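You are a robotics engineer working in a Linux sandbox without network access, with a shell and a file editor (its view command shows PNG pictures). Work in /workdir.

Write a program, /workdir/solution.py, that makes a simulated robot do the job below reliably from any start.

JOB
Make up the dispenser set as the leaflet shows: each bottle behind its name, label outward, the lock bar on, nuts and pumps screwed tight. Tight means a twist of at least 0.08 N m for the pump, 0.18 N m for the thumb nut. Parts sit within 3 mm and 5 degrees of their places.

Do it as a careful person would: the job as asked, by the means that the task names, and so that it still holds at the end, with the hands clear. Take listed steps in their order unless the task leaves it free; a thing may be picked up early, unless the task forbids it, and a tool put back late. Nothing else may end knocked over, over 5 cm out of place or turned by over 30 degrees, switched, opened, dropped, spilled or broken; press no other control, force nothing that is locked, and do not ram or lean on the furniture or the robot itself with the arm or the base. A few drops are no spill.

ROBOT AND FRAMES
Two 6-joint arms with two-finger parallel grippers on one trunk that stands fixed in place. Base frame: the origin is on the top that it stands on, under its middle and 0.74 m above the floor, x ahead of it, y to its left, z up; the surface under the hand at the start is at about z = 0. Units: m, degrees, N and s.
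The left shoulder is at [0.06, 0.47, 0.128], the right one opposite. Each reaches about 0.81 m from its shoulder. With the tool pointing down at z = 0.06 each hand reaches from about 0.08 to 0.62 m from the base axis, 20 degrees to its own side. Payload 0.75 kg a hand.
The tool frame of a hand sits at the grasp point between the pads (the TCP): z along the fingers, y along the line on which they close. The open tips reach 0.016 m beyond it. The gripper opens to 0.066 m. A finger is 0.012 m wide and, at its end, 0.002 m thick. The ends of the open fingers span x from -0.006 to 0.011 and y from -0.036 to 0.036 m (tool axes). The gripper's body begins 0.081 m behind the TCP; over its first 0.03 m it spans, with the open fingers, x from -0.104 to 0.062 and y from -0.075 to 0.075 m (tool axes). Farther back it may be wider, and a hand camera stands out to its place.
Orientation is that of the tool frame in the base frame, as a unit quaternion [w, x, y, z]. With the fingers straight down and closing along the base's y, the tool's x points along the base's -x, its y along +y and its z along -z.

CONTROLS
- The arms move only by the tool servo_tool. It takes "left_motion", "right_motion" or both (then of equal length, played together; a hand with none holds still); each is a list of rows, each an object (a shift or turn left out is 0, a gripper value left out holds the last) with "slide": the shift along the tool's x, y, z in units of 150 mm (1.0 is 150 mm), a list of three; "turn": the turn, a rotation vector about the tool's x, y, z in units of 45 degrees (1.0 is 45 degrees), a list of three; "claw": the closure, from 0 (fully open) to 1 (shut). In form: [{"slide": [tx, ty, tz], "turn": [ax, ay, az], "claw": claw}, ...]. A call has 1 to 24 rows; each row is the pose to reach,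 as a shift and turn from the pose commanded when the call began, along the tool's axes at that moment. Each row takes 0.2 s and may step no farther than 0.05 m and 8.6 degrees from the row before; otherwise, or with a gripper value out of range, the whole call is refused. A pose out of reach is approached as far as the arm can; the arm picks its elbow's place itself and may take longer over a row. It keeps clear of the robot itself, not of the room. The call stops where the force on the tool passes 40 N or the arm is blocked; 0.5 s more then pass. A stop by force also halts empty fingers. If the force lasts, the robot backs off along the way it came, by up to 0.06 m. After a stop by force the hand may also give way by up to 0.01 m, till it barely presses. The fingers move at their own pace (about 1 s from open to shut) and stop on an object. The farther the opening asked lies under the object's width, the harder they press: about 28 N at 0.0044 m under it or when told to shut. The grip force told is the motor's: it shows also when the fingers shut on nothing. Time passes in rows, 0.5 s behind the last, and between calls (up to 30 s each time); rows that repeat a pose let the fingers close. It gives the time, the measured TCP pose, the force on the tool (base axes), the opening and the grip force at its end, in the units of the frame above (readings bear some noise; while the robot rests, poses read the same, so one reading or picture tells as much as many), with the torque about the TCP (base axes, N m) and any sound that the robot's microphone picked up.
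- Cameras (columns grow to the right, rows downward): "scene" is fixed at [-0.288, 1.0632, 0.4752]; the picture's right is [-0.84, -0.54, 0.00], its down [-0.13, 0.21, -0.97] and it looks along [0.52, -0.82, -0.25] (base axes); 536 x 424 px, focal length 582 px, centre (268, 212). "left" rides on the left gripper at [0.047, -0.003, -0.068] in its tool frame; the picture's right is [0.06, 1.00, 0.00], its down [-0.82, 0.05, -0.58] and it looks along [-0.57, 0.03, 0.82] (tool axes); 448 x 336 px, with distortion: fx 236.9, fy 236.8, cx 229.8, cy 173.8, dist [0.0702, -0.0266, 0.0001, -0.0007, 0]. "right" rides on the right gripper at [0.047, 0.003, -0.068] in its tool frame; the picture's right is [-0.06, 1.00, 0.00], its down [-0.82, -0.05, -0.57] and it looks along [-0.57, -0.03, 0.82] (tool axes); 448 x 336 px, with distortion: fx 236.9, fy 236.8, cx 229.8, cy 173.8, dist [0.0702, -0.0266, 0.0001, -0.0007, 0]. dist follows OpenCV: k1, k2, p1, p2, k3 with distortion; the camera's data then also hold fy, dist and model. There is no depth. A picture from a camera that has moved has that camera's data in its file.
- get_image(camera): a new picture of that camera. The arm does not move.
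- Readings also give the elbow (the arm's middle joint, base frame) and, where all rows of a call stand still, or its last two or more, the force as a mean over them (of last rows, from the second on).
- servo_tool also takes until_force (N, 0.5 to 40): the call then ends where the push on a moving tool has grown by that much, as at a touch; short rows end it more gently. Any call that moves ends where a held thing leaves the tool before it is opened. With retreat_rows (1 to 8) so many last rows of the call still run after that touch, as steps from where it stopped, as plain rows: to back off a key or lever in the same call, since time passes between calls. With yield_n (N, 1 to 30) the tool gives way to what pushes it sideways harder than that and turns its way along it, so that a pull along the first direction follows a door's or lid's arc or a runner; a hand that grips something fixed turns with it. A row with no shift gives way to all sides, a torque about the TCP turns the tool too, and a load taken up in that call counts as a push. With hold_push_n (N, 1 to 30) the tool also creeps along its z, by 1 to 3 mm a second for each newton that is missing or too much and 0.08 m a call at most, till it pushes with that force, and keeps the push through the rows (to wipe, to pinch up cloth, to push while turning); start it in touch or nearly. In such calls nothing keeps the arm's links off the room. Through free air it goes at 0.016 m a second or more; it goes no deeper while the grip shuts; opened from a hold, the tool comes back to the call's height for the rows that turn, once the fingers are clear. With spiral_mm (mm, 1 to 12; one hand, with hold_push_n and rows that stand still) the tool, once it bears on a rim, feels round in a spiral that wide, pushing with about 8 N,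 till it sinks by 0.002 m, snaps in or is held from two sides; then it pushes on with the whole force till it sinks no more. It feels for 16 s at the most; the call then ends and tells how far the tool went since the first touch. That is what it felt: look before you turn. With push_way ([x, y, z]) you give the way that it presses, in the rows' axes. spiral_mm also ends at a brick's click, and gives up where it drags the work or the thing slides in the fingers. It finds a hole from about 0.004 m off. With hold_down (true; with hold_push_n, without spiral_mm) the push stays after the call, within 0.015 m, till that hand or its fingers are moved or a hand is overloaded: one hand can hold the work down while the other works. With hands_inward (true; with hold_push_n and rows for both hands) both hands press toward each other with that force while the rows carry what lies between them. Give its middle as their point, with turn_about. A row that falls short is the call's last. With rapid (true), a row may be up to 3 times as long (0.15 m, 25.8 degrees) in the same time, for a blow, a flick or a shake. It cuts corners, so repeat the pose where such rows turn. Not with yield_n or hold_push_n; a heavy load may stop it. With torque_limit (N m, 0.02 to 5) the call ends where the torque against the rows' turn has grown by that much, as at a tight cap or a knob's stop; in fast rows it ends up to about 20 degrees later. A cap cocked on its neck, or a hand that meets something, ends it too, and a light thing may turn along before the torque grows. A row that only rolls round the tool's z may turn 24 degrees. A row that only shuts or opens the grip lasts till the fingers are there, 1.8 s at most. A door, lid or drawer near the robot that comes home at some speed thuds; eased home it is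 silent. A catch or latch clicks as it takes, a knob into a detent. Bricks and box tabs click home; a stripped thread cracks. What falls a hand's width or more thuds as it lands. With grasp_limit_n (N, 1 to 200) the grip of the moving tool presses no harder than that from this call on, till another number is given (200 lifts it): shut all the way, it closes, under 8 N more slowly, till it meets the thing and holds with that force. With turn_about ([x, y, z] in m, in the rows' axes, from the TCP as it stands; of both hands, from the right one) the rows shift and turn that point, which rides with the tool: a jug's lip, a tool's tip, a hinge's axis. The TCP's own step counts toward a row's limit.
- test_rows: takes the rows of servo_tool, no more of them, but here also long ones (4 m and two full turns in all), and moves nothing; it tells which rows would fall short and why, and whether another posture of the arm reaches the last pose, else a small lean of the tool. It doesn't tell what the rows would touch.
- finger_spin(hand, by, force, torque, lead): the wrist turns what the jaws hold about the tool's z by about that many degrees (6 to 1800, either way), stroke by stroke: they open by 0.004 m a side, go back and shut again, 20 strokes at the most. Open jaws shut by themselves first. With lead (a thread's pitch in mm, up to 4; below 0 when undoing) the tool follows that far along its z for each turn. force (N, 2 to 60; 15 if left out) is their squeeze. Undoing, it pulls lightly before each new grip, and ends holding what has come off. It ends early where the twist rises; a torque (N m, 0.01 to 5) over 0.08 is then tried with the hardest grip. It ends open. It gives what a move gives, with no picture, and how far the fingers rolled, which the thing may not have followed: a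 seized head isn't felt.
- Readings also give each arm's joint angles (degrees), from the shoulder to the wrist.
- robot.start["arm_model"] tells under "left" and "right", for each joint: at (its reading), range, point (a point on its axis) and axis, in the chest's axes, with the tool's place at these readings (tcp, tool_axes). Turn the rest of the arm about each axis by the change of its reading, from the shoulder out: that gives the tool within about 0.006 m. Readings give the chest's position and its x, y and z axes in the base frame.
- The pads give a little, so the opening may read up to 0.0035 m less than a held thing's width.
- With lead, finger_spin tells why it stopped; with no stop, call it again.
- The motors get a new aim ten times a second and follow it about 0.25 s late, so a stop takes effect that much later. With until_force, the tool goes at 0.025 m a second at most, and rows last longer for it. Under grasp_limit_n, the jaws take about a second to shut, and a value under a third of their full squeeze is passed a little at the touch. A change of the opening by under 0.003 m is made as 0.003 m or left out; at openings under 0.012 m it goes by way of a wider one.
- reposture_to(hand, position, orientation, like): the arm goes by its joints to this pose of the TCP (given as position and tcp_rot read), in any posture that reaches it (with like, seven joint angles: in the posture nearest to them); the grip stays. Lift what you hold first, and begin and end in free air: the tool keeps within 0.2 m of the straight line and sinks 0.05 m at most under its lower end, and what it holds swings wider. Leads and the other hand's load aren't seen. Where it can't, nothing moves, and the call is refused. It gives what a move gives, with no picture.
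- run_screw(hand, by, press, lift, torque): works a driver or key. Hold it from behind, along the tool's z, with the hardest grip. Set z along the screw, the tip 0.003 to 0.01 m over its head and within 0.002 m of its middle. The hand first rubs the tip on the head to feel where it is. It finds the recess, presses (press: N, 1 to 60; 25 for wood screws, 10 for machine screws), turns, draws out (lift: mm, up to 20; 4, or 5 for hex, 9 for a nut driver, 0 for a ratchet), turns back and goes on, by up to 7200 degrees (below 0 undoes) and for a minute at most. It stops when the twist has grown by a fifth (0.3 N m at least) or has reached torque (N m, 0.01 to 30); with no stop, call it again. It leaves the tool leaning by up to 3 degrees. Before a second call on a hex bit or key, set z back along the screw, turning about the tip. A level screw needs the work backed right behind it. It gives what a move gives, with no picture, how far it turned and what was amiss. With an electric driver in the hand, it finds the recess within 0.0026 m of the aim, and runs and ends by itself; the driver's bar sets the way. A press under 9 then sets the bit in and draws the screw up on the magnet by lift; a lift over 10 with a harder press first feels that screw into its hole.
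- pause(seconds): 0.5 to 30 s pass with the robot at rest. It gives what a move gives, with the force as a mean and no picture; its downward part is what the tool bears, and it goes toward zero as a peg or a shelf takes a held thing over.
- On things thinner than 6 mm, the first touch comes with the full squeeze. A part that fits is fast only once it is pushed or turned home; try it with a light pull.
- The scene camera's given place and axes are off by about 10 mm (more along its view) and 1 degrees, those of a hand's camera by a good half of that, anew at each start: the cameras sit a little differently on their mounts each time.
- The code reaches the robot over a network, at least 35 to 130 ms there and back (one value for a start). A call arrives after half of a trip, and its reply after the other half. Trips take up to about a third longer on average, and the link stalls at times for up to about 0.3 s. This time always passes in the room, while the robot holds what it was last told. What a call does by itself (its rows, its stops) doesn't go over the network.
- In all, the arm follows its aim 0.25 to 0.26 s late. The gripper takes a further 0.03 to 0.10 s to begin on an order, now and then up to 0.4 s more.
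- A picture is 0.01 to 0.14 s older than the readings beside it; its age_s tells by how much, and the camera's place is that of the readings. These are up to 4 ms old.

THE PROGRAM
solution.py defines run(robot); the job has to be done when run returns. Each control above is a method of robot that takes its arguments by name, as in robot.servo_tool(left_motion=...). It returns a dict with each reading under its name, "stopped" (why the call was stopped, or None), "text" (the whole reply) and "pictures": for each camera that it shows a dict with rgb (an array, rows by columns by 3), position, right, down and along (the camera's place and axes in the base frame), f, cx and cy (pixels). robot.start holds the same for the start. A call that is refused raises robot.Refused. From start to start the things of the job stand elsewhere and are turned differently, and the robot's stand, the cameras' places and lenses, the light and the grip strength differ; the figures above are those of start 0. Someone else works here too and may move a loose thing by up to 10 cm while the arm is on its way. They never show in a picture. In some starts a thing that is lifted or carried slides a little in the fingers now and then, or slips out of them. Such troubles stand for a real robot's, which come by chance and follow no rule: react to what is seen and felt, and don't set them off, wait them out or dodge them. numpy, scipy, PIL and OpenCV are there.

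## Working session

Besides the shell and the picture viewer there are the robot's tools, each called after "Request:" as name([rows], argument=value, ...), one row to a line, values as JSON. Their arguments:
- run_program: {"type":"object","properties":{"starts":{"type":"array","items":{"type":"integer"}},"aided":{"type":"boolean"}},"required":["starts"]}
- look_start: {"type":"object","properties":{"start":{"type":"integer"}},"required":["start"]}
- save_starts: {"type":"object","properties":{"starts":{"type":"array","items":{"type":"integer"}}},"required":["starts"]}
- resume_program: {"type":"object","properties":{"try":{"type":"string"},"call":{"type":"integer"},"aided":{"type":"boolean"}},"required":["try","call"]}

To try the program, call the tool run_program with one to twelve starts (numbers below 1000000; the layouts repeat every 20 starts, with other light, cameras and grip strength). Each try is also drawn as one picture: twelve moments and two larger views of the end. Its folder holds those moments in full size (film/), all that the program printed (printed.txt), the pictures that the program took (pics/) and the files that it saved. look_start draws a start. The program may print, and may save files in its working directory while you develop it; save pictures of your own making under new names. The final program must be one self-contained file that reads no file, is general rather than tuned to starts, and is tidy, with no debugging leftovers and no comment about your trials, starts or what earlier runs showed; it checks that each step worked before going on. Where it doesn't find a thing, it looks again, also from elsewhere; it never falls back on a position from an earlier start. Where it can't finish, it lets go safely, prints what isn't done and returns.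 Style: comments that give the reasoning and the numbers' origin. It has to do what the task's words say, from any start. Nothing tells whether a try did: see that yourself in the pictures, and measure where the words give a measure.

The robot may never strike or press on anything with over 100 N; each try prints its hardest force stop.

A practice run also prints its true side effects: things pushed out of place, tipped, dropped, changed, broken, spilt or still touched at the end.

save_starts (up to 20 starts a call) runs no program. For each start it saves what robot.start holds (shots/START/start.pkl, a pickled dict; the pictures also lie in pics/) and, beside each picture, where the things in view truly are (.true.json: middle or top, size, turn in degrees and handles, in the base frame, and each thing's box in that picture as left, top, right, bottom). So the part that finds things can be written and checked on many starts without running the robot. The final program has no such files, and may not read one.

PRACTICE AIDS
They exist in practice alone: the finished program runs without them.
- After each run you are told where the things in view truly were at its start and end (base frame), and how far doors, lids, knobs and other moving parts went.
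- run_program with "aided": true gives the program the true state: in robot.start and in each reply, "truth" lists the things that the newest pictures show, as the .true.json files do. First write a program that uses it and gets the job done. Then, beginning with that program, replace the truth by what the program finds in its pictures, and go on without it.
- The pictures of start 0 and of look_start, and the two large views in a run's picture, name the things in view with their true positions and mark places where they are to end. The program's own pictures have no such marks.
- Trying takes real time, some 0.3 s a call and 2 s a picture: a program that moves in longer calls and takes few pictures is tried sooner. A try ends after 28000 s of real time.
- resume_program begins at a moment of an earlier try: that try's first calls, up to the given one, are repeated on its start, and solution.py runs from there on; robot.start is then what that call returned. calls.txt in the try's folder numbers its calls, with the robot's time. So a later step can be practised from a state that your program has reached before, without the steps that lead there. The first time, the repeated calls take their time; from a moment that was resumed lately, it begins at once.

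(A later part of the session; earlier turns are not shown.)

```bash
cd /workdir; for s in 253 257 241 246 250 255 243 247; do echo "== $s"; grep -E "PROVOKE|caught|TROUBLE|standing on|screwed|hunted|salvage" runs/075_start$s/dev.txt | cut -c1-118 | sed -e "s/'//g" -e 's/{text: //' -e 's/{name: //' | tr '\n' ';' | cut -c1-2600; echo; done
```

```text
== 253
250 PROVOKE 0;255 caught thumb nut, rose: 20.6267};256 TROUBLE the thumb nut does not go onto its thread};274 hunted thumb nut, at: [313.3 267.1 3.1] yaw 2.5 tilt 3.2};376 screwed {total: 2200.3366};406 PROVOKE 1;410 TROUBLE PROVOKED forgotten};419 hunted thumb nut, at: [344.8 22.9 119.3] yaw -1.3 tilt 2.7};419 standing on thread thumb nut};494 screwed {total: 2136.8457};533 PROVOKE 2;538 caught pump, rose: 25.1192};614 screwed {total: 723.8173};644 PROVOKE 3;648 TROUBLE PROVOKED forgotten};659 hunted pump, at: [222.2 4.2 126.8] yaw -50.2 tilt 0.6};659 standing on thread pump};720 screwed {total: 679.8098};758 PROVOKE 4;760 TROUBLE PROVOKED caught};764 caught pump, rose: 27.1692};791 hunted pump, at: [289.3 17.1 126.7] yaw 8.9 tilt 0.7};791 standing on thread pump};865 screwed {total: 722.4776};

== 257
259 PROVOKE 0;264 caught thumb nut, rose: 23.8425};410 screwed {total: 2292.6835};439 PROVOKE 1;443 TROUBLE PROVOKED forgotten};452 hunted thumb nut, at: [346.0 22.1 117.8] yaw 9.1 tilt 2.3};452 standing on thread thumb nut};625 screwed {total: 2331.9368};657 PROVOKE 2;662 caught pump, rose: 22.1925};741 screwed {total: 721.9515};777 PROVOKE 3;781 TROUBLE PROVOKED forgotten};791 hunted pump, at: [224.5 3.8 124.9] yaw -50.2 tilt 0.6};791 standing on thread pump};856 screwed {total: 676.7526};891 PROVOKE 4;893 TROUBLE PROVOKED caught};897 caught pump, rose: 30.8854};924 hunted pump, at: [290.0 17.9 124.8] yaw 10.2 tilt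 0.6};924 standing on thread pump};1000 screwed {total: 737.9272};

== 241
253 caught thumb nut, rose: 26.717};263 PROVOKE 0;268 caught thumb nut, rose: 19.2448};269 TROUBLE the thumb nut does not go onto its thread};289 hunted thumb nut, at: [332.6 272.3 3.7] yaw -1.5 tilt 2.9};505 screwed {total: 2359.0281};536 PROVOKE 1;540 TROUBLE PROVOKED forgotten};549 hunted thumb nut, at: [342.2 27.6 119.4] yaw 2.8 tilt 2.9};549 standing on thread thumb nut};740 screwed {total: 2278.8729};778 PROVOKE 2;783 caught pump, rose: 23.9265};858 screwed {total: 735.5177};891 PROVOKE 3;895 TROUBLE PROVOKED forgotten};907 hunted pump, at: [222.1 3.1 125.5] yaw -43.2 tilt 0.5};907 standing on thread pump};968 screwed {total: 735.3831};1005 PROVOKE 4;1007 TROUBLE PROVOKED caught};1011 caught pump, rose: 24.6599};1038 hunted pump, at: [287.1 20.3 125.9] yaw 11.6 tilt 0.7};1038 standing on thread pump};1107 screwed {total: 719.2954};

== 246
251 PROVOKE 0;256 caught thumb nut, rose: 21.3596};257 TROUBLE the thumb nut does not go onto its thread};277 hunted thumb nut, at: [311.3 294.0 2.8] yaw 0.2 tilt 2.8};377 screwed {total: 2198.5215};406 PROVOKE 1;410 TROUBLE PROVOKED forgotten};419 hunted thumb nut, at: [338.7 29.7 119.3] yaw 11.3 tilt 2.7};419 standing on thread thumb nut};532 screwed {total: 2137.3121};570 PROVOKE 2;575 caught pump, rose: 25.1657};660 screwed {total: 720.0694};696 PROVOKE 3;700 TROUBLE PROVOKED forgotten};712 hunted pump, at: [218.7 6.6 125.2] yaw -48.4 tilt 0.4};712 standing on thread pump};775 screwed {total: 670.2257};812 PROVOKE 4;814 TROUBLE PROVOKED caught};818 caught pump, rose: 32.2439};845 hunted pump, at: [280.3 20.8 133.3] yaw 10.9 tilt 7.8};939 screwed {total: 738.9758};

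== 250
251 PROVOKE 0;256 caught thumb nut, rose: 23.9975};257 TROUBLE the thumb nut does not go onto its thread};266 TROUBLE the left arm was stopped: stopped in row 7 (left hand): the held thing left the tool; the comman;277 hunted thumb nut, at: [324.6 286.1 5.2] yaw 1.0 tilt 2.6};378 screwed {total: 2218.8343};410 caught thumb nut, rose: 24.0044};423 PROVOKE 1;427 TROUBLE PROVOKED forgotten};437 hunted thumb nut, at: [104.2 -16.6 120.4] yaw -2.2 tilt 3.6};437 standing on thread thumb nut};514 screwed {total: 2146.6795};552 PROVOKE 2;557 caught pump, rose: 28.9169};639 screwed {total: 726.3714};671 PROVOKE 3;675 TROUBLE PROVOKED forgotten};687 hunted pump, at: [224.9 2.9 126.2] yaw 130.5 tilt 0.7};687 standing on thread pump};752 screwed {total: 691.6259};785 PROVOKE 4;787 TROUBLE PROVOKED caught};791 caught pump, rose: 21.8791};816 hunted pump, at: [161.2 -9.1 125.8] yaw 167.7 tilt 0.9};816 standing on thread pump};891 screwed {total: 722.8888};

== 255
252 PROVOKE 0;257 caught thumb nut, rose: 25.1668};258 TROUBLE the thumb nut does not go onto its thread};276 hunted thumb nut, at: [320.8 271.2 3.7] yaw 0.6 tilt 2.7};381 screwed {total: 2214.5937};410 PROVOKE 1;414 TROUBLE PROVOKED forgotten};424 hunted thumb nut, at: [102.3 -22.4 121.6] yaw 2.3 tilt 3.6};424 standing on thread thumb nut};501 screwed {total: 2116.1574};542 PROVOKE 2;547 caught pump, rose: 28.1675};635 screwed {total: 741.301};666 PROVOKE 3;670 TROUBLE PROVOKED forgotten};680 hunted pump, at: [220.3 4.3 125.4] yaw 134.9 tilt 1.2};680 standing on thread pump};743 screwed {total: 678.7569};781 PROVOKE 4;783 TROUBLE PROVOKED caught};787 caught pump, rose: 19.0444};811 hunted pump, at: [158.1 -11.8 126.7] yaw 178.9 tilt 0.6};811 standing on thread pump};881 screwed {total: 726.6105};

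== 243
268 PROVOKE 0;273 caught thumb nut, rose: 22.944};274 TROUBLE the thumb nut does not go onto its thread};292 hunted thumb nut, at: [334.5 290.3 4.6] yaw 2.1 tilt 3.1};394 screwed {total: 2207.5291};424 PROVOKE 1;428 TROUBLE PROVOKED forgotten};438 hunted thumb nut, at: [96.2 -22.8 119.2] yaw -0.3 tilt 2.9};438 standing on thread thumb nut};532 screwed {total: 2141.4592};573 PROVOKE 2;578 caught pump, rose: 29.5082};674 screwed {total: 740.0775};714 PROVOKE 3;718 TROUBLE PROVOKED forgotten};731 hunted pump, at: [212.3 14.0 125.1] yaw 147.8 tilt 0.9};731 standing on thread pump};794 screwed {total: 679.5093};830 PROVOKE 4;832 TROUBLE PROVOKED caught};836 caught pump, rose: 23.4304};860 hunted pump, at: [151.1 -6.6 126.6] yaw -169.4 tilt 1.3};860 standing on thread pump};935 screwed {total: 726.6236};

== 247
245 PROVOKE 0;250 caught thumb nut, rose: 21.8758};385 screwed {total: 2223.8986};414 PROVOKE 1;418 TROUBLE PROVOKED forgotten};428 hunted thumb nut, at: [96.4 -22.6 120.1] yaw -98.0 tilt 1.5};428 salvage {side: left, lean: -15.0, hand: [101.8 -20.0 143.9] yaw -158.3 tilt 16.2, to: [313.6 257.5 6.;441 TROUBLE the left arm was stopped: stopped in row 22 (left hand): the force on the tool passed its limit ;467 hunted thumb nut, at: [58.1 -63.2 15.3] yaw 0.4 tilt 4.7};467 salvage {side: right, lean: 145.0, hand: [66.1 -67.8 11.4] yaw 150.0 tilt 30.3, to: [149.7 113.4 16.0;476 TROUBLE the right arm was stopped: stopped in row 2 (right hand): the force on the tool passed its limit;488 hunted thumb nut, at: [56.8 -63.1 16.2] yaw -1.3 tilt 8.4};488 salvage {side: right, lean: 145.0, hand: [65.0 -68.0 12.9] yaw 149.5 tilt 26.8, to: [149.7 113.4 16.0;496 TROUBLE the right arm was stopped: stopped in row 2 (right hand): the force on the tool passed its limit;508 hunted thumb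 nut, at: [56.4 -63.3 16.8] yaw -1.0 tilt 5.9};508 salvage {side: right, lean: -135.0, hand: [61.3 -68.3 14.8] yaw -45.8 tilt 39.1, to: [149.5 113.6 16.;513 TROUBLE the right arm was stopped: stopped in row 3 (right hand): the force on the tool passed its limit;525 hunted thumb nut, at: [57.3 -62.8 15.4] yaw 0.7 tilt 5.7};525 salvage {side: right, lean: -135.0, hand: [62.3 -67.7 13.4] yaw -44.0 tilt 39.3, to: [149.5 113.6 16.;530 TROUBLE the right arm was stopped: stopped in row 3 (right hand): the force on the tool passed its limit;542 hunted thumb nut, at: [57.1 -62.8 14.6] yaw 1.1 tilt 6.1};542 salvage {side: right, lean: 145.0, hand: [66.2 -65.2 11.0] yaw 165.2 tilt 29.0, to: [149.5 113.8 15.7;553 TROUBLE the right arm was stopped: stopped in row 2 (right hand): the force on the tool passed its limit;565 hunted thumb nut, at: [57.2 -63.0 16.3] yaw 0.2 tilt 6.4};565 salvage {side: right, lean: 145.0, hand: [63.9 -69.7 12.7] yaw 135.0 tilt 28.6, to: [149.5 113.6 16.1;573 TROUBLE the right arm was stopped: stopped in row 2 (right hand): the force on the tool passed its limit;585 hunted thumb nut, at: [57.0 -62.9 15.1] yaw 0.6 tilt 9.2};585 salvage {side: right, lean: 145.0, hand: [66.2 -65.4 12.0] yaw 164.5 tilt 25.9, to: [149.5 113.8 15.7;595 TROUBLE the right arm was stopped: stopped in row 2 (right hand): the force on the tool passed its limit;607 hunted thumb nut, at: [57.5 -62.8 16.3] yaw -2.3 tilt 6.2};607 salvage {side: right, lean: -135.0, hand: [62.2 -68.0 14.3] yaw -47.2 tilt 38.8, to: [149.5 113.6 16.;612 TROUBLE the right arm was stopped: stopped in row 3 (right hand): the force on
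```

View /workdir/runs/075_start247/film.png

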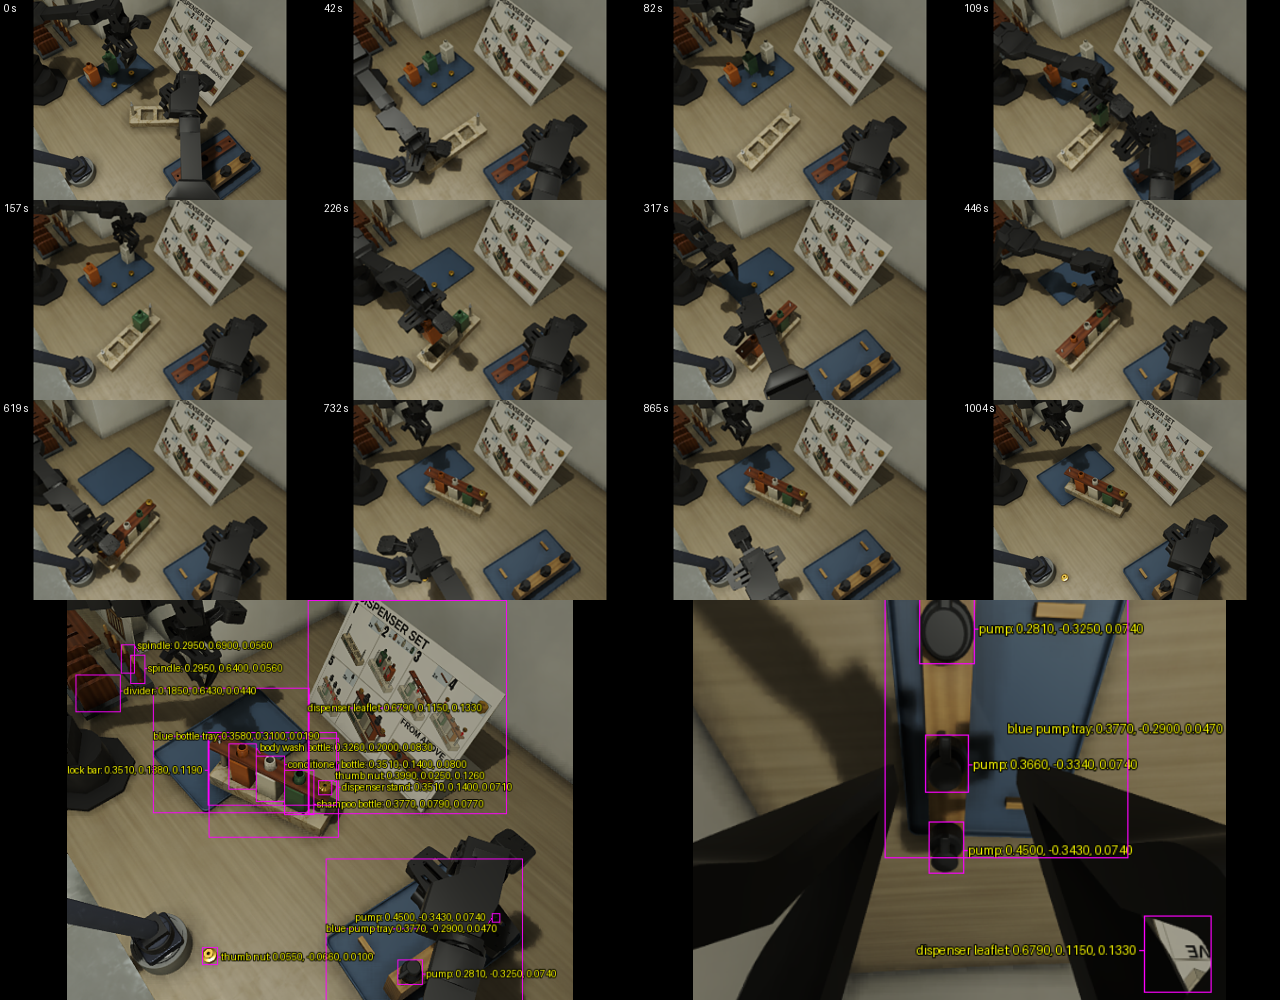

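```bash
cd /workdir; awk '$1>=414 && $1<=446' runs/075_start247/dev.txt | grep -v "CALL reposture" | cut -c1-190; echo ...; awk '$1>=467 && $1<=477' runs/075_start247/dev.txt | grep -v "CALL reposture" | cut -c1-230; awk '$1>=508 && $1<=514' runs/075_start247/dev.txt | grep -v "CALL reposture" | cut -c1-230; grep -n "MAST" dev/s30_parts.py
```

```text
414 hold {'steady': 0.8034, 'slid': 0.8189}
414    l OK  thumb nut r0.80 m0.84 n83 c0.00 s0 in hand [-1.2 -0.0 -26.9 1.8 6.5 39.8]
414    l OK  stand r0.63 m0.63 n314 c0.00 s0 [216.2 -4.0 0.3] yaw -168.8 tilt 0.2
414 measure {'off': [[-0.0, 0.8, 4.4]], 'turn': [-0.7, -0.0, -0.7]}
414 PROVOKE 1
418 TROUBLE {'text': 'PROVOKED forgotten'}
419 l go [94.7 -25.0 177.5] hd -139 lean 5 off [-0.8 0.2 -3.7] [0.4 0.2 -0.5] F [-0.3 -2.6 -2.3] lag [0.0 -1.5 -1.2 -0.0 0.1 -0.0] mv [0.0 -0.0 -5.1 0.2 5.6 -0.5] 
420 l go [176.3 117.4 286.8] hd -72 lean 15 off [-1.5 -0.4 -1.9] [0.3 0.3 -0.2] F [2.6 -5.3 2.3] lag [-0.2 -1.1 -0.2 -0.0 -0.2 0.3] mv [-14.4 -31.4 22.3 0.8 -0.4 53.2] 
421    l OK  stand r0.73 m0.74 n487 c0.00 s5 [217.2 -5.4 2.8] yaw -168.4 tilt 0.5
422 l go [330.0 320.0 240.0] hd -0 lean 0 off [-3.7 1.1 -1.6] [-0.0 0.2 -0.1] F [-2.3 0.4 -1.2] lag [-0.1 -0.1 -0.8 -0.2 0.2 0.3] mv [-42.6 -3.6 11.2 -0.0 6.4 29.3] 
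423 r go [92.3 -112.0 211.1] hd 85 lean 12 off [-1.4 -5.8 -12.0] [-1.9 0.2 -0.0] F [0.9 -4.5 -3.0] lag [-0.1 -0.1 -1.4 0.1 0.0 -0.5] mv [55.4 1.8 5.4 0.1 -18.7 -29.2] 
424    examine thumb nut [97.6 -18.9 119.3] yaw -98.9 tilt 2.9 r0.74/v1.0
425 r go [79.0 -26.6 222.0] hd 20 lean 12 off [-0.1 -2.9 -8.6] [-1.3 -0.0 0.1] F [1.5 -6.3 -2.8] lag [0.1 0.0 -1.7 -0.1 0.3 0.4] mv [8.1 22.1 -30.3 -11.7 16.5 72.8] 
426    examine thumb nut [98.9 -22.8 122.2] yaw -98.3 tilt 2.2 r0.72/v1.0 r0.72/v1.0
427 r go [112.0 -38.6 224.9] hd 130 lean 12 off [-3.5 -0.5 -11.2] [-1.4 0.3 0.6] F [0.4 8.6 2.1] lag [-0.5 -1.3 -0.6 0.1 0.2 -0.1] mv [-13.8 -4.0 5.3 21.2 -5.0 -124.6] 
428    examine thumb nut [96.4 -22.6 120.1] yaw -98.0 tilt 1.5 r0.68/v1.0 r0.72/v1.0 r0.73/v1.0
428 hunted {'name': 'thumb nut', 'at': '[96.4 -22.6 120.1] yaw -98.0 tilt 1.5'}
428 measure {'off': [[-1.1, -5.1, 4.0]], 'turn': [0.2, -1.6, 70.5]}
428 salvage {'side': 'left', 'lean': -15.0, 'hand': '[101.8 -20.0 143.9] yaw -158.3 tilt 16.2', 'to': '[313.6 257.5 6.2] yaw -120.0 tilt 0.0', 'then': '[319.1 257.5 30.1] yaw -180.0 tilt 15.
429 r go [330.0 -320.0 240.0] hd -0 lean 0 off [-4.8 -2.0 -6.6] [-0.6 1.3 0.3] F [-3.0 -2.6 -2.5] lag [-0.2 -0.4 -1.0 -0.2 -0.1 0.6] mv [-49.8 -19.6 18.8 -9.7 8.4 81.2] 
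430 l go [122.0 -10.4 220.7] hd 22 lean 16 off [-1.0 0.6 -8.7] [1.3 0.0 -0.0] F [-1.5 9.1 -2.9] lag [-0.1 -0.5 -1.0 0.4 0.0 0.1] mv [47.1 33.7 -37.7 15.9 1.4 70.3] 
431    l OK  thumb nut r0.69 m0.74 n59 c0.00 s2 [96.8 -25.2 117.4] yaw -98.5 tilt 1.4
432 l go [110.2 -20.0 170.9] hd 22 lean 16 off [0.3 0.6 -8.0] [0.9 0.2 -0.1] F [-0.4 -0.8 2.2] lag [0.2 -0.5 -0.1 0.1 -0.1 -0.2] mv [1.5 2.8 5.2 0.2 -6.6 -0.9] 
433    l OK  thumb nut r0.70 m0.73 n83 c0.00 s0 [96.7 -25.1 118.6] yaw -96.8 tilt 2.2
434 l go [102.7 -23.0 142.3] hd 24 lean 17 off [1.3 1.6 -3.3] [0.5 -0.0 0.1] F [0.3 -2.5 2.6] lag [0.3 -0.6 -0.1 0.2 -0.0 0.4] mv [0.6 -0.1 4.9 0.9 -5.7 1.0] 
435 l go [102.7 -23.0 142.3] hd 24 lean 17 off [1.1 2.0 -3.4] [0.7 0.1 0.2] F [-1.1 4.9 -1.3] lag [0.2 -0.7 -0.8 0.2 -0.1 -0.0] mv [0.0 0.1 -0.1 0.0 0.2 0.2] 
436 l go [102.7 -23.0 142.3] hd 24 lean 17 off [0.9 0.9 -2.2] [0.4 -0.0 0.1] F [-0.7 6.7 -2.4] lag [0.3 -0.7 -0.9 0.3 -0.2 -0.5] mv [0.1 -0.1 -0.1 -0.0 -0.1 -0.1] 
437 l go [102.7 -23.0 142.3] hd 24 lean 17 off [0.2 -0.2 -0.6] [0.2 -0.1 -0.1] F [-1.0 6.5 -2.2] lag [0.2 -0.9 -0.5 0.3 -0.4 -0.4] mv [0.1 0.1 -0.5 -0.0 0.2 -0.0] 
438 gripped {'opening': 0.025, 'squeeze': 31.2}
439 l go [102.9 -23.2 172.0] hd 23 lean 17 off [5.0 4.5 -17.6] [2.3 -0.5 0.1] F [-0.3 10.2 -15.1] lag [0.3 -1.8 -2.1 1.1 0.2 0.5] mv [-0.4 0.6 -3.6 -1.2 5.0 1.2] 
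440 hold {'steady': 0.6735, 'slid': 0.6888}
440    l OK  thumb nut r0.67 m0.70 n90 c0.00 s1 in hand [0.7 -0.0 -23.9 10.7 -8.6 -119.1]
441 CALL servo_tool {} t 677.0 stops so far: 1, the hardest at 46 N | stopped in row 22 (left hand): the force on the tool passed its limit at 46 N (the readings are from after the stop); th
441 l go [317.5 256.8 59.8] hd -0 lean 11 off [-5.1 -7.4 87.4] [-2.4 -1.2 -1.0] F [1.3 -1.6 1.6] lag [0.1 -0.2 -0.1 0.1 -0.1 -0.1] mv [-40.4 -24.6 36.3 -9.8 -4.1 -65.6] stopped in row 22 (le
441 TROUBLE {'text': 'the left arm was stopped: stopped in row 22 (left hand): the force on the tool passed its limit at 46 N (t'}
442 measure {'off': [[-263.1, -229.2, 7.7]], 'turn': [2.5, -0.4, 47.6]}
443 l go [312.5 249.3 179.7] hd -2 lean 10 off [-1.0 0.2 -6.5] [0.8 1.1 0.1] F [-0.1 0.0 -4.3] lag [0.0 -1.5 -0.8 -0.0 -0.1 0.2] mv [0.1 -0.4 -4.4 -0.0 6.1 0.8] 
444 l go [330.0 320.0 240.0] hd -0 lean 0 off [-2.2 0.1 -6.3] [0.5 1.3 -0.2] F [3.6 -2.4 0.3] lag [-0.1 -1.0 -0.4 -0.3 -0.2 -0.2] mv [-8.3 -11.1 0.3 -6.2 3.1 -6.3] 
445 r go [175.6 -125.0 286.8] hd 71 lean 15 off [-1.8 -2.1 -7.6] [-1.2 0.5 0.4] F [-1.0 -4.0 -4.1] lag [0.0 0.2 -1.4 -0.2 -0.2 -0.0] mv [42.3 1.5 -9.2 0.1 -7.4 -29.2] 
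446 pushed {'steady': 0.0564, 'pushed': 0.0715}
446    r BAD stand r0.06 m0.06 n610 c0.00 s1 [215.0 -4.1 0.0] yaw -168.4 tilt 0.2
446    r OK  find stand r0.57 m0.64 n344 c0.00 s17 [351.7 139.6 7.9] yaw -68.6 tilt 1.4
...
467    examine thumb nut [58.1 -63.2 15.3] yaw 0.4 tilt 4.7 r0.69/v1.0 r0.61/v1.0 r0.72/v1.0
467 hunted {'name': 'thumb nut', 'at': '[58.1 -63.2 15.3] yaw 0.4 tilt 4.7'}
467 measure {'off': [[-198.6, 349.9, -96.1]], 'turn': [97.9, -144.2, -2.1]}
467 salvage {'side': 'right', 'lean': 145.0, 'hand': '[66.1 -67.8 11.4] yaw 150.0 tilt 30.3', 'to': '[149.7 113.4 16.0] yaw -136.7 tilt 80.0', 'then': '[144.5 116.5 24.0] yaw -30.0 tilt 45.0', 'room': 0.0049, 'ways': 28}
469 r go [101.4 -87.4 80.5] hd -30 lean 30 off [-4.1 -4.7 -5.9] [-1.0 0.5 0.6] F [-0.6 0.7 2.5] lag [-0.3 -0.0 -0.4 0.0 -0.3 0.0] mv [-14.6 7.1 14.5 25.6 -13.6 133.7] 
470    r OK  thumb nut r0.91 m0.95 n81 c0.00 s2 [55.8 -64.4 16.8] yaw 0.6 tilt 1.3
471 r go [79.1 -76.6 36.9] hd -30 lean 34 off [-3.4 -5.6 -5.6] [-0.6 0.3 0.2] F [0.8 1.4 2.1] lag [-0.1 0.2 -0.8 -0.3 0.3 0.3] mv [2.3 5.6 3.4 9.0 -7.5 -8.0] 
472    r OK  thumb nut r0.91 m0.94 n107 c0.00 s1 [57.5 -63.3 17.2] yaw 0.6 tilt 0.8
473 r go [65.2 -67.7 12.5] hd -30 lean 34 off [1.6 -8.4 2.2] [-0.5 0.3 0.5] F [4.2 -21.0 21.1] lag [0.8 1.3 -1.5 0.6 -1.1 0.1] mv [1.3 2.9 0.1 3.1 -2.3 -2.6] 
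474 r go [65.2 -67.7 12.5] hd -30 lean 34 off [1.6 -8.3 2.2] [-0.6 0.4 0.6] F [3.3 -22.1 21.8] lag [0.8 1.3 -1.4 0.7 -1.3 0.7] mv [-0.0 0.0 -0.1 -0.1 0.1 0.1] 
475 r go [65.2 -67.7 12.5] hd -30 lean 34 off [2.1 -7.2 2.2] [-0.6 0.5 -0.1] F [4.4 -26.2 24.7] lag [1.4 1.7 -1.9 0.7 -1.7 0.6] mv [-0.1 0.1 -0.1 0.3 -0.2 0.3] 
476 CALL servo_tool {} t 746.6 stops so far: 2, the hardest at 46 N | stopped in row 2 (right hand): the force on the tool passed its limit at 40 N (the readings are from after the stop); the commanded pose is now the measured one
476 r go [65.2 -67.7 12.5] hd -30 lean 34 off [1.7 -5.7 2.0] [-0.6 0.8 -0.0] F [-0.8 1.0 0.5] lag [0.9 1.0 -1.1 0.5 -1.2 0.2] mv [0.0 0.3 -0.4 0.1 0.2 0.0] stopped in row 2 (right hand): the force on the tool passed its limit at 4
476 TROUBLE {'text': 'the right arm was stopped: stopped in row 2 (right hand): the force on the tool passed its limit at 40 N (t'}
508    examine thumb nut [56.4 -63.3 16.8] yaw -1.0 tilt 5.9 r0.69/v1.0 r0.58/v1.0 r0.78/v1.0
508 hunted {'name': 'thumb nut', 'at': '[56.4 -63.3 16.8] yaw -1.0 tilt 5.9'}
508 measure {'off': [[-195.5, 352.2, -96.4]], 'turn': [94.2, -144.4, -4.2]}
508 salvage {'side': 'right', 'lean': -135.0, 'hand': '[61.3 -68.3 14.8] yaw -45.8 tilt 39.1', 'to': '[149.5 113.6 16.1] yaw -129.9 tilt 80.0', 'then': '[146.2 115.6 22.3] yaw 150.0 tilt 35.0', 'room': 0.0048, 'ways': 29}
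509 r go [95.8 -105.0 76.9] hd 134 lean 39 off [-0.3 -2.8 -5.9] [-0.8 0.1 0.4] F [0.2 -0.4 2.1] lag [0.2 -0.3 0.1 0.5 -0.3 0.0] mv [-18.0 0.0 30.1 43.1 -26.4 -50.9] 
510    r OK  thumb nut r0.74 m0.78 n73 c0.00 s2 [57.0 -64.4 19.4] yaw -1.2 tilt 1.7
511 r go [75.8 -83.7 37.9] hd 134 lean 43 off [-0.5 -3.2 -6.8] [-0.9 -0.1 0.2] F [1.2 2.0 2.5] lag [0.1 -0.3 -0.0 0.3 0.2 -0.1] mv [3.2 8.3 0.9 14.7 -4.9 -13.0] 
512    r OK  thumb nut r0.72 m0.75 n92 c0.00 s0 [56.6 -63.8 18.9] yaw -1.3 tilt 0.8
513 CALL servo_tool {} t 815.0 stops so far: 4, the hardest at 46 N | stopped in row 3 (right hand): the force on the tool passed its limit at 40 N (the readings are from after the stop); the commanded pose is now the measured one
513 r go [61.3 -68.7 16.2] hd 134 lean 44 off [7.6 -7.8 1.6] [-0.4 0.3 -0.2] F [0.4 0.6 0.2] lag [0.1 0.1 -0.0 0.1 -0.1 -0.0] mv [1.5 3.2 -0.4 6.3 -1.5 -5.3] stopped in row 3 (right hand): the force on the tool passed its limit at
513 TROUBLE {'text': 'the right arm was stopped: stopped in row 3 (right hand): the force on the tool passed its limit at 40 N (t'}
91:MAST = Rod(0, 0, 0.05, 0, 0.3)      # the robot's camera mast, as wide as its foot
```

```bash
cd /workdir && ls && ls dev | head -100 && cat build.py && wc -l dev/s*.py
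```

```text
__pycache__
build.py
dev
pics
replay.py
runs
shots
solution.py
start0
tmp
bundle.py
dbg.py
devlog.py
e1.py
e10.py
e11.py
e12.py
e13.py
e14.py
e15.py
e16.py
e17.py
e18.py
e19.py
e2.py
e20.py
e21.py
e22.py
e23.py
e24.py
e25.py
e26.py
e27.py
e28.py
e29.py
e3.py
e4.py
e5.py
e6.py
e7.py
e8.py
e9.py
geo.py
kin0.py
p2.py
p3.py
p4.py
p5.py
p6.py
probe_lib.py
s00_head.py
s10_shapes.py
s20_view.py
s30_parts.py
s40_belief.py
s50_arm.py
s60_scene.py
s70_moves.py
s80_stand.py
s82_search.py
s84_hands.py
s85_salvage.py
s86_bottles.py
s88_bar.py
s90_nuts.py
s95_job.py
t1.py
t2.py
"""python3 build.py [final] [extra.py] [RUN CALL]: joins dev/sNN_*.py into solution.py.
With RUN and CALL the job's state at that call is embedded; extra.py then defines resume(job)."""
import glob,sys,re,os,io,pickle,base64,zlib
src=''.join(open(f).read() for f in sorted(glob.glob('/workdir/dev/s[0-9][0-9]_*.py')))
if 'final' in sys.argv:
    src=''.join(l for l in src.splitlines(True) if not l.rstrip().endswith('#DEV'))
else:
    src+=''.join(open(a).read() for a in sys.argv[1:] if a.endswith('.py'))
    rest=[a for a in sys.argv[1:] if not a.endswith('.py')]
    if rest:
        import replay
        d,n=os.path.abspath('runs/'+rest[0]),int(rest[1]); cache=f'{d}/state{n}.bin'
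        if not os.path.exists(cache): open(cache,'wb').write(replay.state_at(d,n))
        src+='''
_STATE=%r
def run(robot):
    import io,base64,zlib
    class U(pickle.Unpickler):
        def persistent_load(s,n): return robot if n=='robot' else None if n=='none' else globals().get(n) or globals()['Job']
    job=U(io.BytesIO(zlib.decompress(base64.b64decode(_STATE)))).load(); _Dev.scene=job; _Dev.calls=%d
    job.__class__=[c for c in globals().values() if isinstance(c,type) and issubclass(c,Scene)][-1]
    for a in job.arms: a.take(robot.start)
    resume(job)
'''%(base64.b64encode(zlib.compress(open(cache,'rb').read())).decode(),n)
    src+=open('/workdir/dev/devlog.py').read()
compile(src,'solution.py','exec'); open('/workdir/solution.py','w').write(src); print(len(src.splitlines()),'lines')
   100 dev/s00_head.py
   189 dev/s10_shapes.py
   222 dev/s20_view.py
    93 dev/s30_parts.py
   123 dev/s40_belief.py
   424 dev/s50_arm.py
   253 dev/s60_scene.py
    62 dev/s70_moves.py
   175 dev/s80_stand.py
    77 dev/s82_search.py
   220 dev/s84_hands.py
    98 dev/s85_salvage.py
    94 dev/s86_bottles.py
    25 dev/s88_bar.py
   324 dev/s90_nuts.py
    93 dev/s95_job.py
  2572 total
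```

```bash
cd /workdir && cat dev/s84_hands.py dev/s85_salvage.py
```

```text
# ---------------------------------------------------------------- taking and carrying

GLIMPSE = 0.35      # from close by the stand is half in shadow, and a true fit may be rated this low


def grip_at(x, z, heading):
    """A hand's pose, in a part's frame, with the point between its pads at x, 0, z."""
    return hand_pose((x, 0, z), heading) @ pose(-PADS)


class Handling(Searching):
    """Taking parts, watching them in the hand, and fitting them into their places."""

    def room(self, thing, at, grip):
        """How much room the open hand has on its way to this grip, with the thing at a pose."""
        T, kind = at @ grip, thing.kind
        tips = TIPS * (1, kind.opening / 2 / MM, 1)
        # The tips may come down flush with the thing's foot; the body has to pass a tray's rim.
        gap = min(carry(T, tips)[:, 2].min() - carry(at, kind.shape.skin)[:, 2].min() + 4 * MM,
                  carry(T, CORNERS)[:, 2].min() - 15 * MM,
                  hand_clearance(carry(inverse(grip), kind.skin), kind.opening) + 4 * MM)
        if gap < 0:
            return -1.0
        others = carry(inverse(T), self.obstacles(thing))
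        return min(gap, *(hand_clearance(others + (0, 0, way), kind.opening) for way in (0, 0.04, 0.08)))

    def reaches(self, arm, T):
        """Whether the arm gets to T from above, with 6 degrees of roll in hand for corrections."""
        way_in = T @ pose((0, 0, -0.08))
        rolled = [T @ pose(turn=(0, 0, turn * DEG)) for turn in (-6, 6)]
        needed = *rolled, arm.eased(way_in), arm.eased(raised(way_in, 0.24))
        return all(arm.solve(P) is not None for P in needed)

    def grasp(self, arm, thing):
        """Shut the fingers; the pads' give makes them read up to 3.5 mm less than the width."""
        arm.set_fingers(0)
        note("gripped", opening=arm.opening, squeeze=arm.squeeze)  #DEV
        if not -4.5 * MM < arm.opening - thing.kind.width < 2 * MM:
            raise Trouble(f"the fingers missed the {thing.name}")

    def pick(self, arm, thing, grip, height, refuges):
        """Take the thing with the hand at grip in its frame, looking twice on the way in, and
        lift it. If a step fails, it is to be put down at one of refuges; with none, where it lay."""
        def short_by(way):
            return arm.eased(thing.pose @ grip @ pose((0, 0, -way)))

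        slanting = lean_of(short_by(0)) > 10 * DEG
        above = short_by(0.08) if slanting else arm.eased(raised(short_by(0), self.ceiling(arm)))
        self.travel(arm, above, thing.kind.opening)
        for way in (0.03, 0):
            thing.loosen(spread_of(1.5, 1))     # what counts here is its place from this hand
            if not self.track(arm.view(), thing, 0.35):
                raise Trouble(f"the {thing.name} is no longer where it was seen")
            arm.go(short_by(way), pace=0.02)
        lying = thing.pose
        if not thing.touched:
            thing.home, thing.touched = lying, True
        # Small parts are aimed at more finely, as they have to go onto a thread.
        arm.settle(short_by(0), (1.2 if thing.kind.width < 0.04 else 2) * MM)
        self.grasp(arm, thing)
        # The fingers centre the thing between them.
        at = thing.seen_from(arm.hand)
        at[1, 3] -= carry(at @ grip, PINCH)[1]
        thing.put(arm.hand, at, 0)
        arm.held, arm.grasp, arm.refuges = thing, arm.opening, list(refuges) or [lying]
        self.allow_slide(arm, (1.5, 0.5, 1.5), (4, 6, 4) if slanting else (1.5, 1.5, 2))
        # Unless it lies on its side, it may stand in a hole, and is drawn out along its axis.
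        way = lying[:3, 2] if tilt_of(lying) < 45 * DEG else UP
        lifts = [arm.eased(shifted(arm.pose, h * way), carry(at, (0, 0, -h))) for h in (height / 2, height)]
        arm.go(*lifts, pace=0.012)
        self.check_hold(arm)

    def set_down(self, arm, at):
        """Put the held thing down at a pose, let go, and draw the hand back."""
        thing = arm.held

        def over(height):
            T = shifted(at, height * UP) @ inverse(thing.at)
            return arm.eased(T, carry(thing.at, thing.kind.middle))

        self.travel(arm, over(0.03))
        self.check_hold(arm)
        arm.settle(over(0.012), 3 * MM)
        arm.go(over(-4 * MM), pace=0.003)
        self.open_hand(arm, None, thing.kind.opening)
        thing.put(None, at, spread_of((4, 4, 1), 4))

    def put_away(self, arm):
        """Free the hand. Each time this fails, the next of the refuges has its turn."""
        arm.refuges.append(arm.refuges.pop(0))
        self.set_down(arm, arm.refuges[-1])

    def open_hand(self, arm, parent, opening):
        """Let go of the held thing, which from now on rides with another frame."""
        arm.relax()
        arm.set_fingers(opening)
        arm.held.attach(parent, spread_of((2, 2, 3), 2))
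        arm.held = None
        self.withdraw(arm)

    def withdraw(self, arm):
        """Go up over everything; an open hand first backs out along its fingers."""
        out = arm.pose @ pose((0, 0, 0 if arm.held or lean_of(arm.pose) < 10 * DEG else -0.06))
        arm.go(arm.aloft(out, 0), arm.aloft(out, self.ceiling(arm)), pace=0.02)

    def allow_slide(self, arm, shift, turn):
        """The held thing may have moved by so much (mm, degrees; tool axes) between the pads."""
        back = adjoint(inverse(arm.held.at) @ pose(PADS + mm(0, 0, 14)))
        arm.held.loosen(back @ spread_of(shift, turn) @ back.T)

    def check_hold(self, arm):
        """A picture, from which is learnt how the thing sits in the hand by now."""
        thing, view = arm.held, arm.view()
        if arm.opening < arm.grasp - 4 * MM:
            raise Trouble(f"the {thing.name} has slipped out of the fingers")
        self.allow_slide(arm, (0.2, 0.1, 0.3), 0.2)
        fit, steady = self.refit(view, thing), self.belief.cov.copy()
        self.allow_slide(arm, (3, 0.3, 4), (0.7, 6, 1.5))
        slid = self.refit(view, thing)
        note("hold", steady=fit.rating, slid=slid.rating)  #DEV
        if slid.rating > fit.rating + 0.04:
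            fit = slid
        else:
            self.belief.cov = steady
        self.track(view, thing, 0.35, fit)
        return view

    def hand_for(self, arm, goal, height=0.0, pivot=(0, 0, 0)):
        """The hand's pose that puts what it holds so high over a pose on the stand. If the
        hand has to lean for its reach, it does so about a pivot on the thing."""
        T = self.stand.pose @ shifted(goal, height * UP) @ inverse(arm.held.at)
        return arm.eased(T, carry(arm.held.at, pivot))

    def watch(self, arm):
        """Put the other hand where its camera sees the stand and the work from the side."""
        other = self.other(arm)
        across = wrap(yaw_of(self.stand.pose), np.pi) - other.sign * 90 * DEG
        for T in self.vantages(other, carry(self.stand.pose, (0, 0, 0.1)), across, 0.3, 35 * DEG):
            return self.cross(other, T)

    def measure(self, arm):
        """Look, with the other hand too if it is watching, and tell how far the held thing's
        feet are from their places (stand axes)."""
        thing, other = arm.held, self.other(arm)
        arm.hand.loosen(spread_of(0.7, 0.2))    # in touch, the arm bends more than it reads
        seen = self.track_stand(self.check_hold(arm), GLIMPSE)
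        if not seen and other.parked:
            self.watch(arm)
        if not other.parked:
            view = other.view()
            for hull in finger_hulls(arm.opening):
                view.cover(carry(arm.hand.seen_from(other.camera), hull))
            seen |= self.track_stand(view)
            self.track(view, thing)
        if not seen:
            raise Trouble("the stand is no longer where it was seen")
        return self.astray(thing)

    def astray(self, thing):
        """How far the thing's feet are from their places (stand axes)."""
        off = carry(thing.seen_from(self.stand), thing.kind.feet) - carry(thing.goal, thing.kind.feet)
        note("measure", off=(off * 1000).round(1), turn=(six(thing.seen_from(self.stand) @ inverse(thing.goal))[3:] / DEG).round(1))  #DEV
        return off

    def bring(self, arm, height):
        """Carry the held thing to this height over its place."""
        self.travel(arm, self.hand_for(arm, arm.held.goal, height))
        self.watch(arm)
        self.measure(arm)

    def enter(self, arm, hover, rim, bevel, radii, twist=0.0):
        """Get the held thing past a rim that lies so far over its place. It will not slide
        on the flat, but off a bevel it does when stirred. So it is set down, and lifted
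        again with a better aim unless it has landed within the bevel's width."""
        thing = arm.held
        # On touching, the soft arm splays outward by about 1 mm.
        splay = unit((self.stand.pose @ thing.goal)[:2, 3] - arm.joints.shoulder[:2])
        allowance = -1 * MM * splay @ self.stand.pose[:2, :3]
        for _ in range(10):
            aim = shifted(thing.goal, allowance * (1, 1, 0))
            arm.go(self.hand_for(arm, aim, hover + 4 * MM), pace=0.008)
            self.measure(arm)
            arm.settle(self.hand_for(arm, aim, hover), 1 * MM, carry(thing.at, thing.kind.feet), 5)
            arm.go(self.hand_for(arm, aim, rim - 5 * MM), pace=0.002)
            off = landing = self.measure(arm)
            if off[:, 2].max() > rim - 5 * MM and np.abs(off[:, :2]).max() < bevel:
                arm.stir(radii, 6 * MM, twist)
                off = self.measure(arm)
            if off[:, 2].max() < rim - 5 * MM and np.abs(off[:, :2]).max() < 4 * MM:
                return
            allowance = np.clip(allowance - 0.6 * landing.mean(0), -4 * MM, 4 * MM)
        raise Trouble(f"the {thing.name} does not go in")

    def seat(self, arm):
        """Lower what has entered to its place; stirring frees it where it binds. Whether
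        it is right down shows best once the hand is off it."""
        arm.go(self.hand_for(arm, arm.held.goal, -2 * MM), pace=0.004)
        for _ in range(3):
            if self.measure(arm)[:, 2].max() < 2.5 * MM:
                break
            arm.stir((3 * MM, 2 * MM), 4 * MM)

    def release(self, arm, opening):
        """Let go of what stands on the stand by now, go straight up, and look at it."""
        thing = arm.held
        self.open_hand(arm, self.stand, opening)
        arm.hand.loosen(WANDER)
        self.stand.loosen(NUDGE)
        seen = False
        for view in (self.other(arm).view(), arm.view()):
            seen |= self.track_stand(view) and self.track(view, thing)
        if not seen or not self.sits(thing):
            raise Trouble(f"the {thing.name} does not sit in its place")

    def sits(self, thing):
        """Whether a bottle or the bar is in its place; pockets and studs leave it under 1 mm of play."""
        turned = six(inverse(thing.goal) @ thing.seen_from(self.stand))[3:]
        return (np.abs(self.astray(thing)) < mm(4, 4, 3)).all() and length(turned) < 6 * DEG


# ---------------------------------------------------------------- fallen parts
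# A part on its side is taken with the hand slanting one way, and stood up with the
# hand slanting the other way. One that is upside down is first laid on its side.

class Salvage(Handling):
    """Taking a part in the usual way if that can be done, and else first standing it up."""

    def __init__(self, robot):
        super().__init__(robot)
        self.dice = np.random.default_rng(0)

    def slanting_grips(self, thing):
        """The ways to take a part as it lies, best first: arm, grip, and its lean on the part."""
        kind, found = thing.kind, []
        sides = {BOTTLE: HEADINGS[::6], BAR: HEADINGS[::12]}.get(kind, HEADINGS)
        places = BAR_GRIPS if kind is BAR else [0]
        for x, side, lean in itertools.product(places, sides, range(-175, 180, 10)):
            grip = hand_pose((x, 0, kind.waist), side, lean * DEG) @ pose(-PINCH)
            T = thing.pose @ grip
            if lean_of(T) < 56 * DEG and abs(T[2, 1]) < 0.5:
                room = self.room(thing, thing.pose, grip)
                # Level fingers and a small lean on the part are best. A little chance
                # makes a second try go differently from a failed one.
                merit = min(room / MM, 8) - 6 * abs(T[2, 1]) - 0.05 * abs(lean) + self.dice.random()
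                found += [(merit - 2 * arm.overreach(T), arm, grip, lean * DEG)
                          for arm in self.arms if room > -2 * MM and self.reaches(arm, T)]
        return [way[1:] for way in sorted(found, key=lambda way: -way[0])]

    def free_spots(self, thing):
        """Places to leave a part at, each with the room round it: where it came from, and
        the roomiest ones on the bare top in the left arm's reach."""
        others = self.obstacles(thing)

        def room(spot, points):
            return np.linalg.norm(points[:, :2] - spot[:2], axis=1).min(initial=1.0)

        spots = [np.array([x, y, 0]) for x in np.arange(0.14, 0.47, 0.04)
                 for y in np.arange(0.02, 0.19, 0.02)]
        spots = [(spot, min(room(spot, others), room(spot, self.trays) + 5 * MM)) for spot in spots
                 if self.left.overreach(hand_pose(spot + 0.1 * UP, 0)) < -0.02]
        spots = sorted(spots, key=lambda spot: -min(spot[1], room(spot[0], others) / 2))[:12:2]
        if thing.kind is PUMP or thing.home is None:
            return spots
        return [(thing.home[:3, 3], room(thing.home[:3, 3], others))] + spots

    def placings(self, thing, grip, lean, standing, spots):
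        """Poses in which a part so held may be left, standing or on its side."""
        if thing.kind is BAR:
            if standing and thing.home is not None:
                yield from (thing.home @ pose(turn=yaw * UP) for yaw in (0, np.pi))
            return
        if thing.kind is PUMP and standing:
            neck = self.stand.pose @ shifted(thing.goal, NECK_RIM * UP)
            yield from (neck @ pose(turn=yaw * UP) for yaw in HEADINGS if abs(lean) < 66 * DEG)
            return
        lean -= 0 if standing else np.sign(lean) * 90 * DEG
        # A nut rights itself from 35 degrees, so it may be let go before it is quite round.
        shorts = (0, 10, 20) if thing.kind is NUT else (0,)
        leans = [lean - np.sign(lean) * short * DEG for short in shorts]
        for lean, (spot, room), heading in itertools.product(leans, spots, HEADINGS[::2]):
            at = hand_pose((0, 0, 0), heading, lean) @ inverse(grip)
            skin = carry(at, thing.kind.skin[::3])
            middle = (skin.min(0) + skin.max(0)) / 2
            # Laid across the arm's line, it can be taken again from either end.
            across = abs(np.sin(heading - self.outward(self.left, spot))) > 0.7
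            fits = np.linalg.norm((skin - middle)[:, :2], axis=1).max() + 8 * MM < room
            if abs(lean) < 60 * DEG and fits and (standing or across):
                yield shifted(at, spot - np.r_[middle[:2], skin[:, 2].min()])

    def salvage(self, thing):
        """Move a part that cannot be taken as usual, if possible to stand where it can."""
        ways, spots = self.slanting_grips(thing), self.free_spots(thing)
        for standing, (arm, grip, lean) in itertools.product((True, False), ways):
            for at in self.placings(thing, grip, lean, standing, spots):
                # The thing will not lie in the hand just as planned, so some reach is kept spare.
                if (arm.overreach(at @ grip) < -0.01 and self.room(thing, at, grip) > 3 * MM
                        and self.reaches(arm, at @ grip)):
                    note("salvage", side=arm.side, lean=float(lean / DEG), hand=thing.pose @ grip, to=at, then=at @ grip, room=self.room(thing, thing.pose, grip), ways=len(ways))  #DEV
                    self.pick(arm, thing, grip, 0.03, [at, thing.pose])
                    return self.put_away(arm)
        raise Trouble(f"there is no way to take the {thing.name}")

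    def serves(self, arm, thing, grip):
        """Whether the arm can take the thing with this grip and also bring it to its goal."""
        here, there = thing.pose @ grip, self.stand.pose @ thing.goal @ grip
        return (lean_of(here) < 35 * DEG and self.room(thing, thing.pose, grip) > 2 * MM
                and self.reaches(arm, here) and self.reaches(arm, arm.eased(there)))

    def take(self, thing, arms, grips, height=0.03, refuges=()):
        """Lift the thing with the first arm and grip that serve, and tell which arm that is."""
        for arm, grip in itertools.product(arms, grips):
            if self.serves(arm, thing, grip):
                self.pick(arm, thing, grip, height, refuges)
                return arm
        self.salvage(thing)
        raise Trouble(f"the {thing.name} had to be moved first")
```

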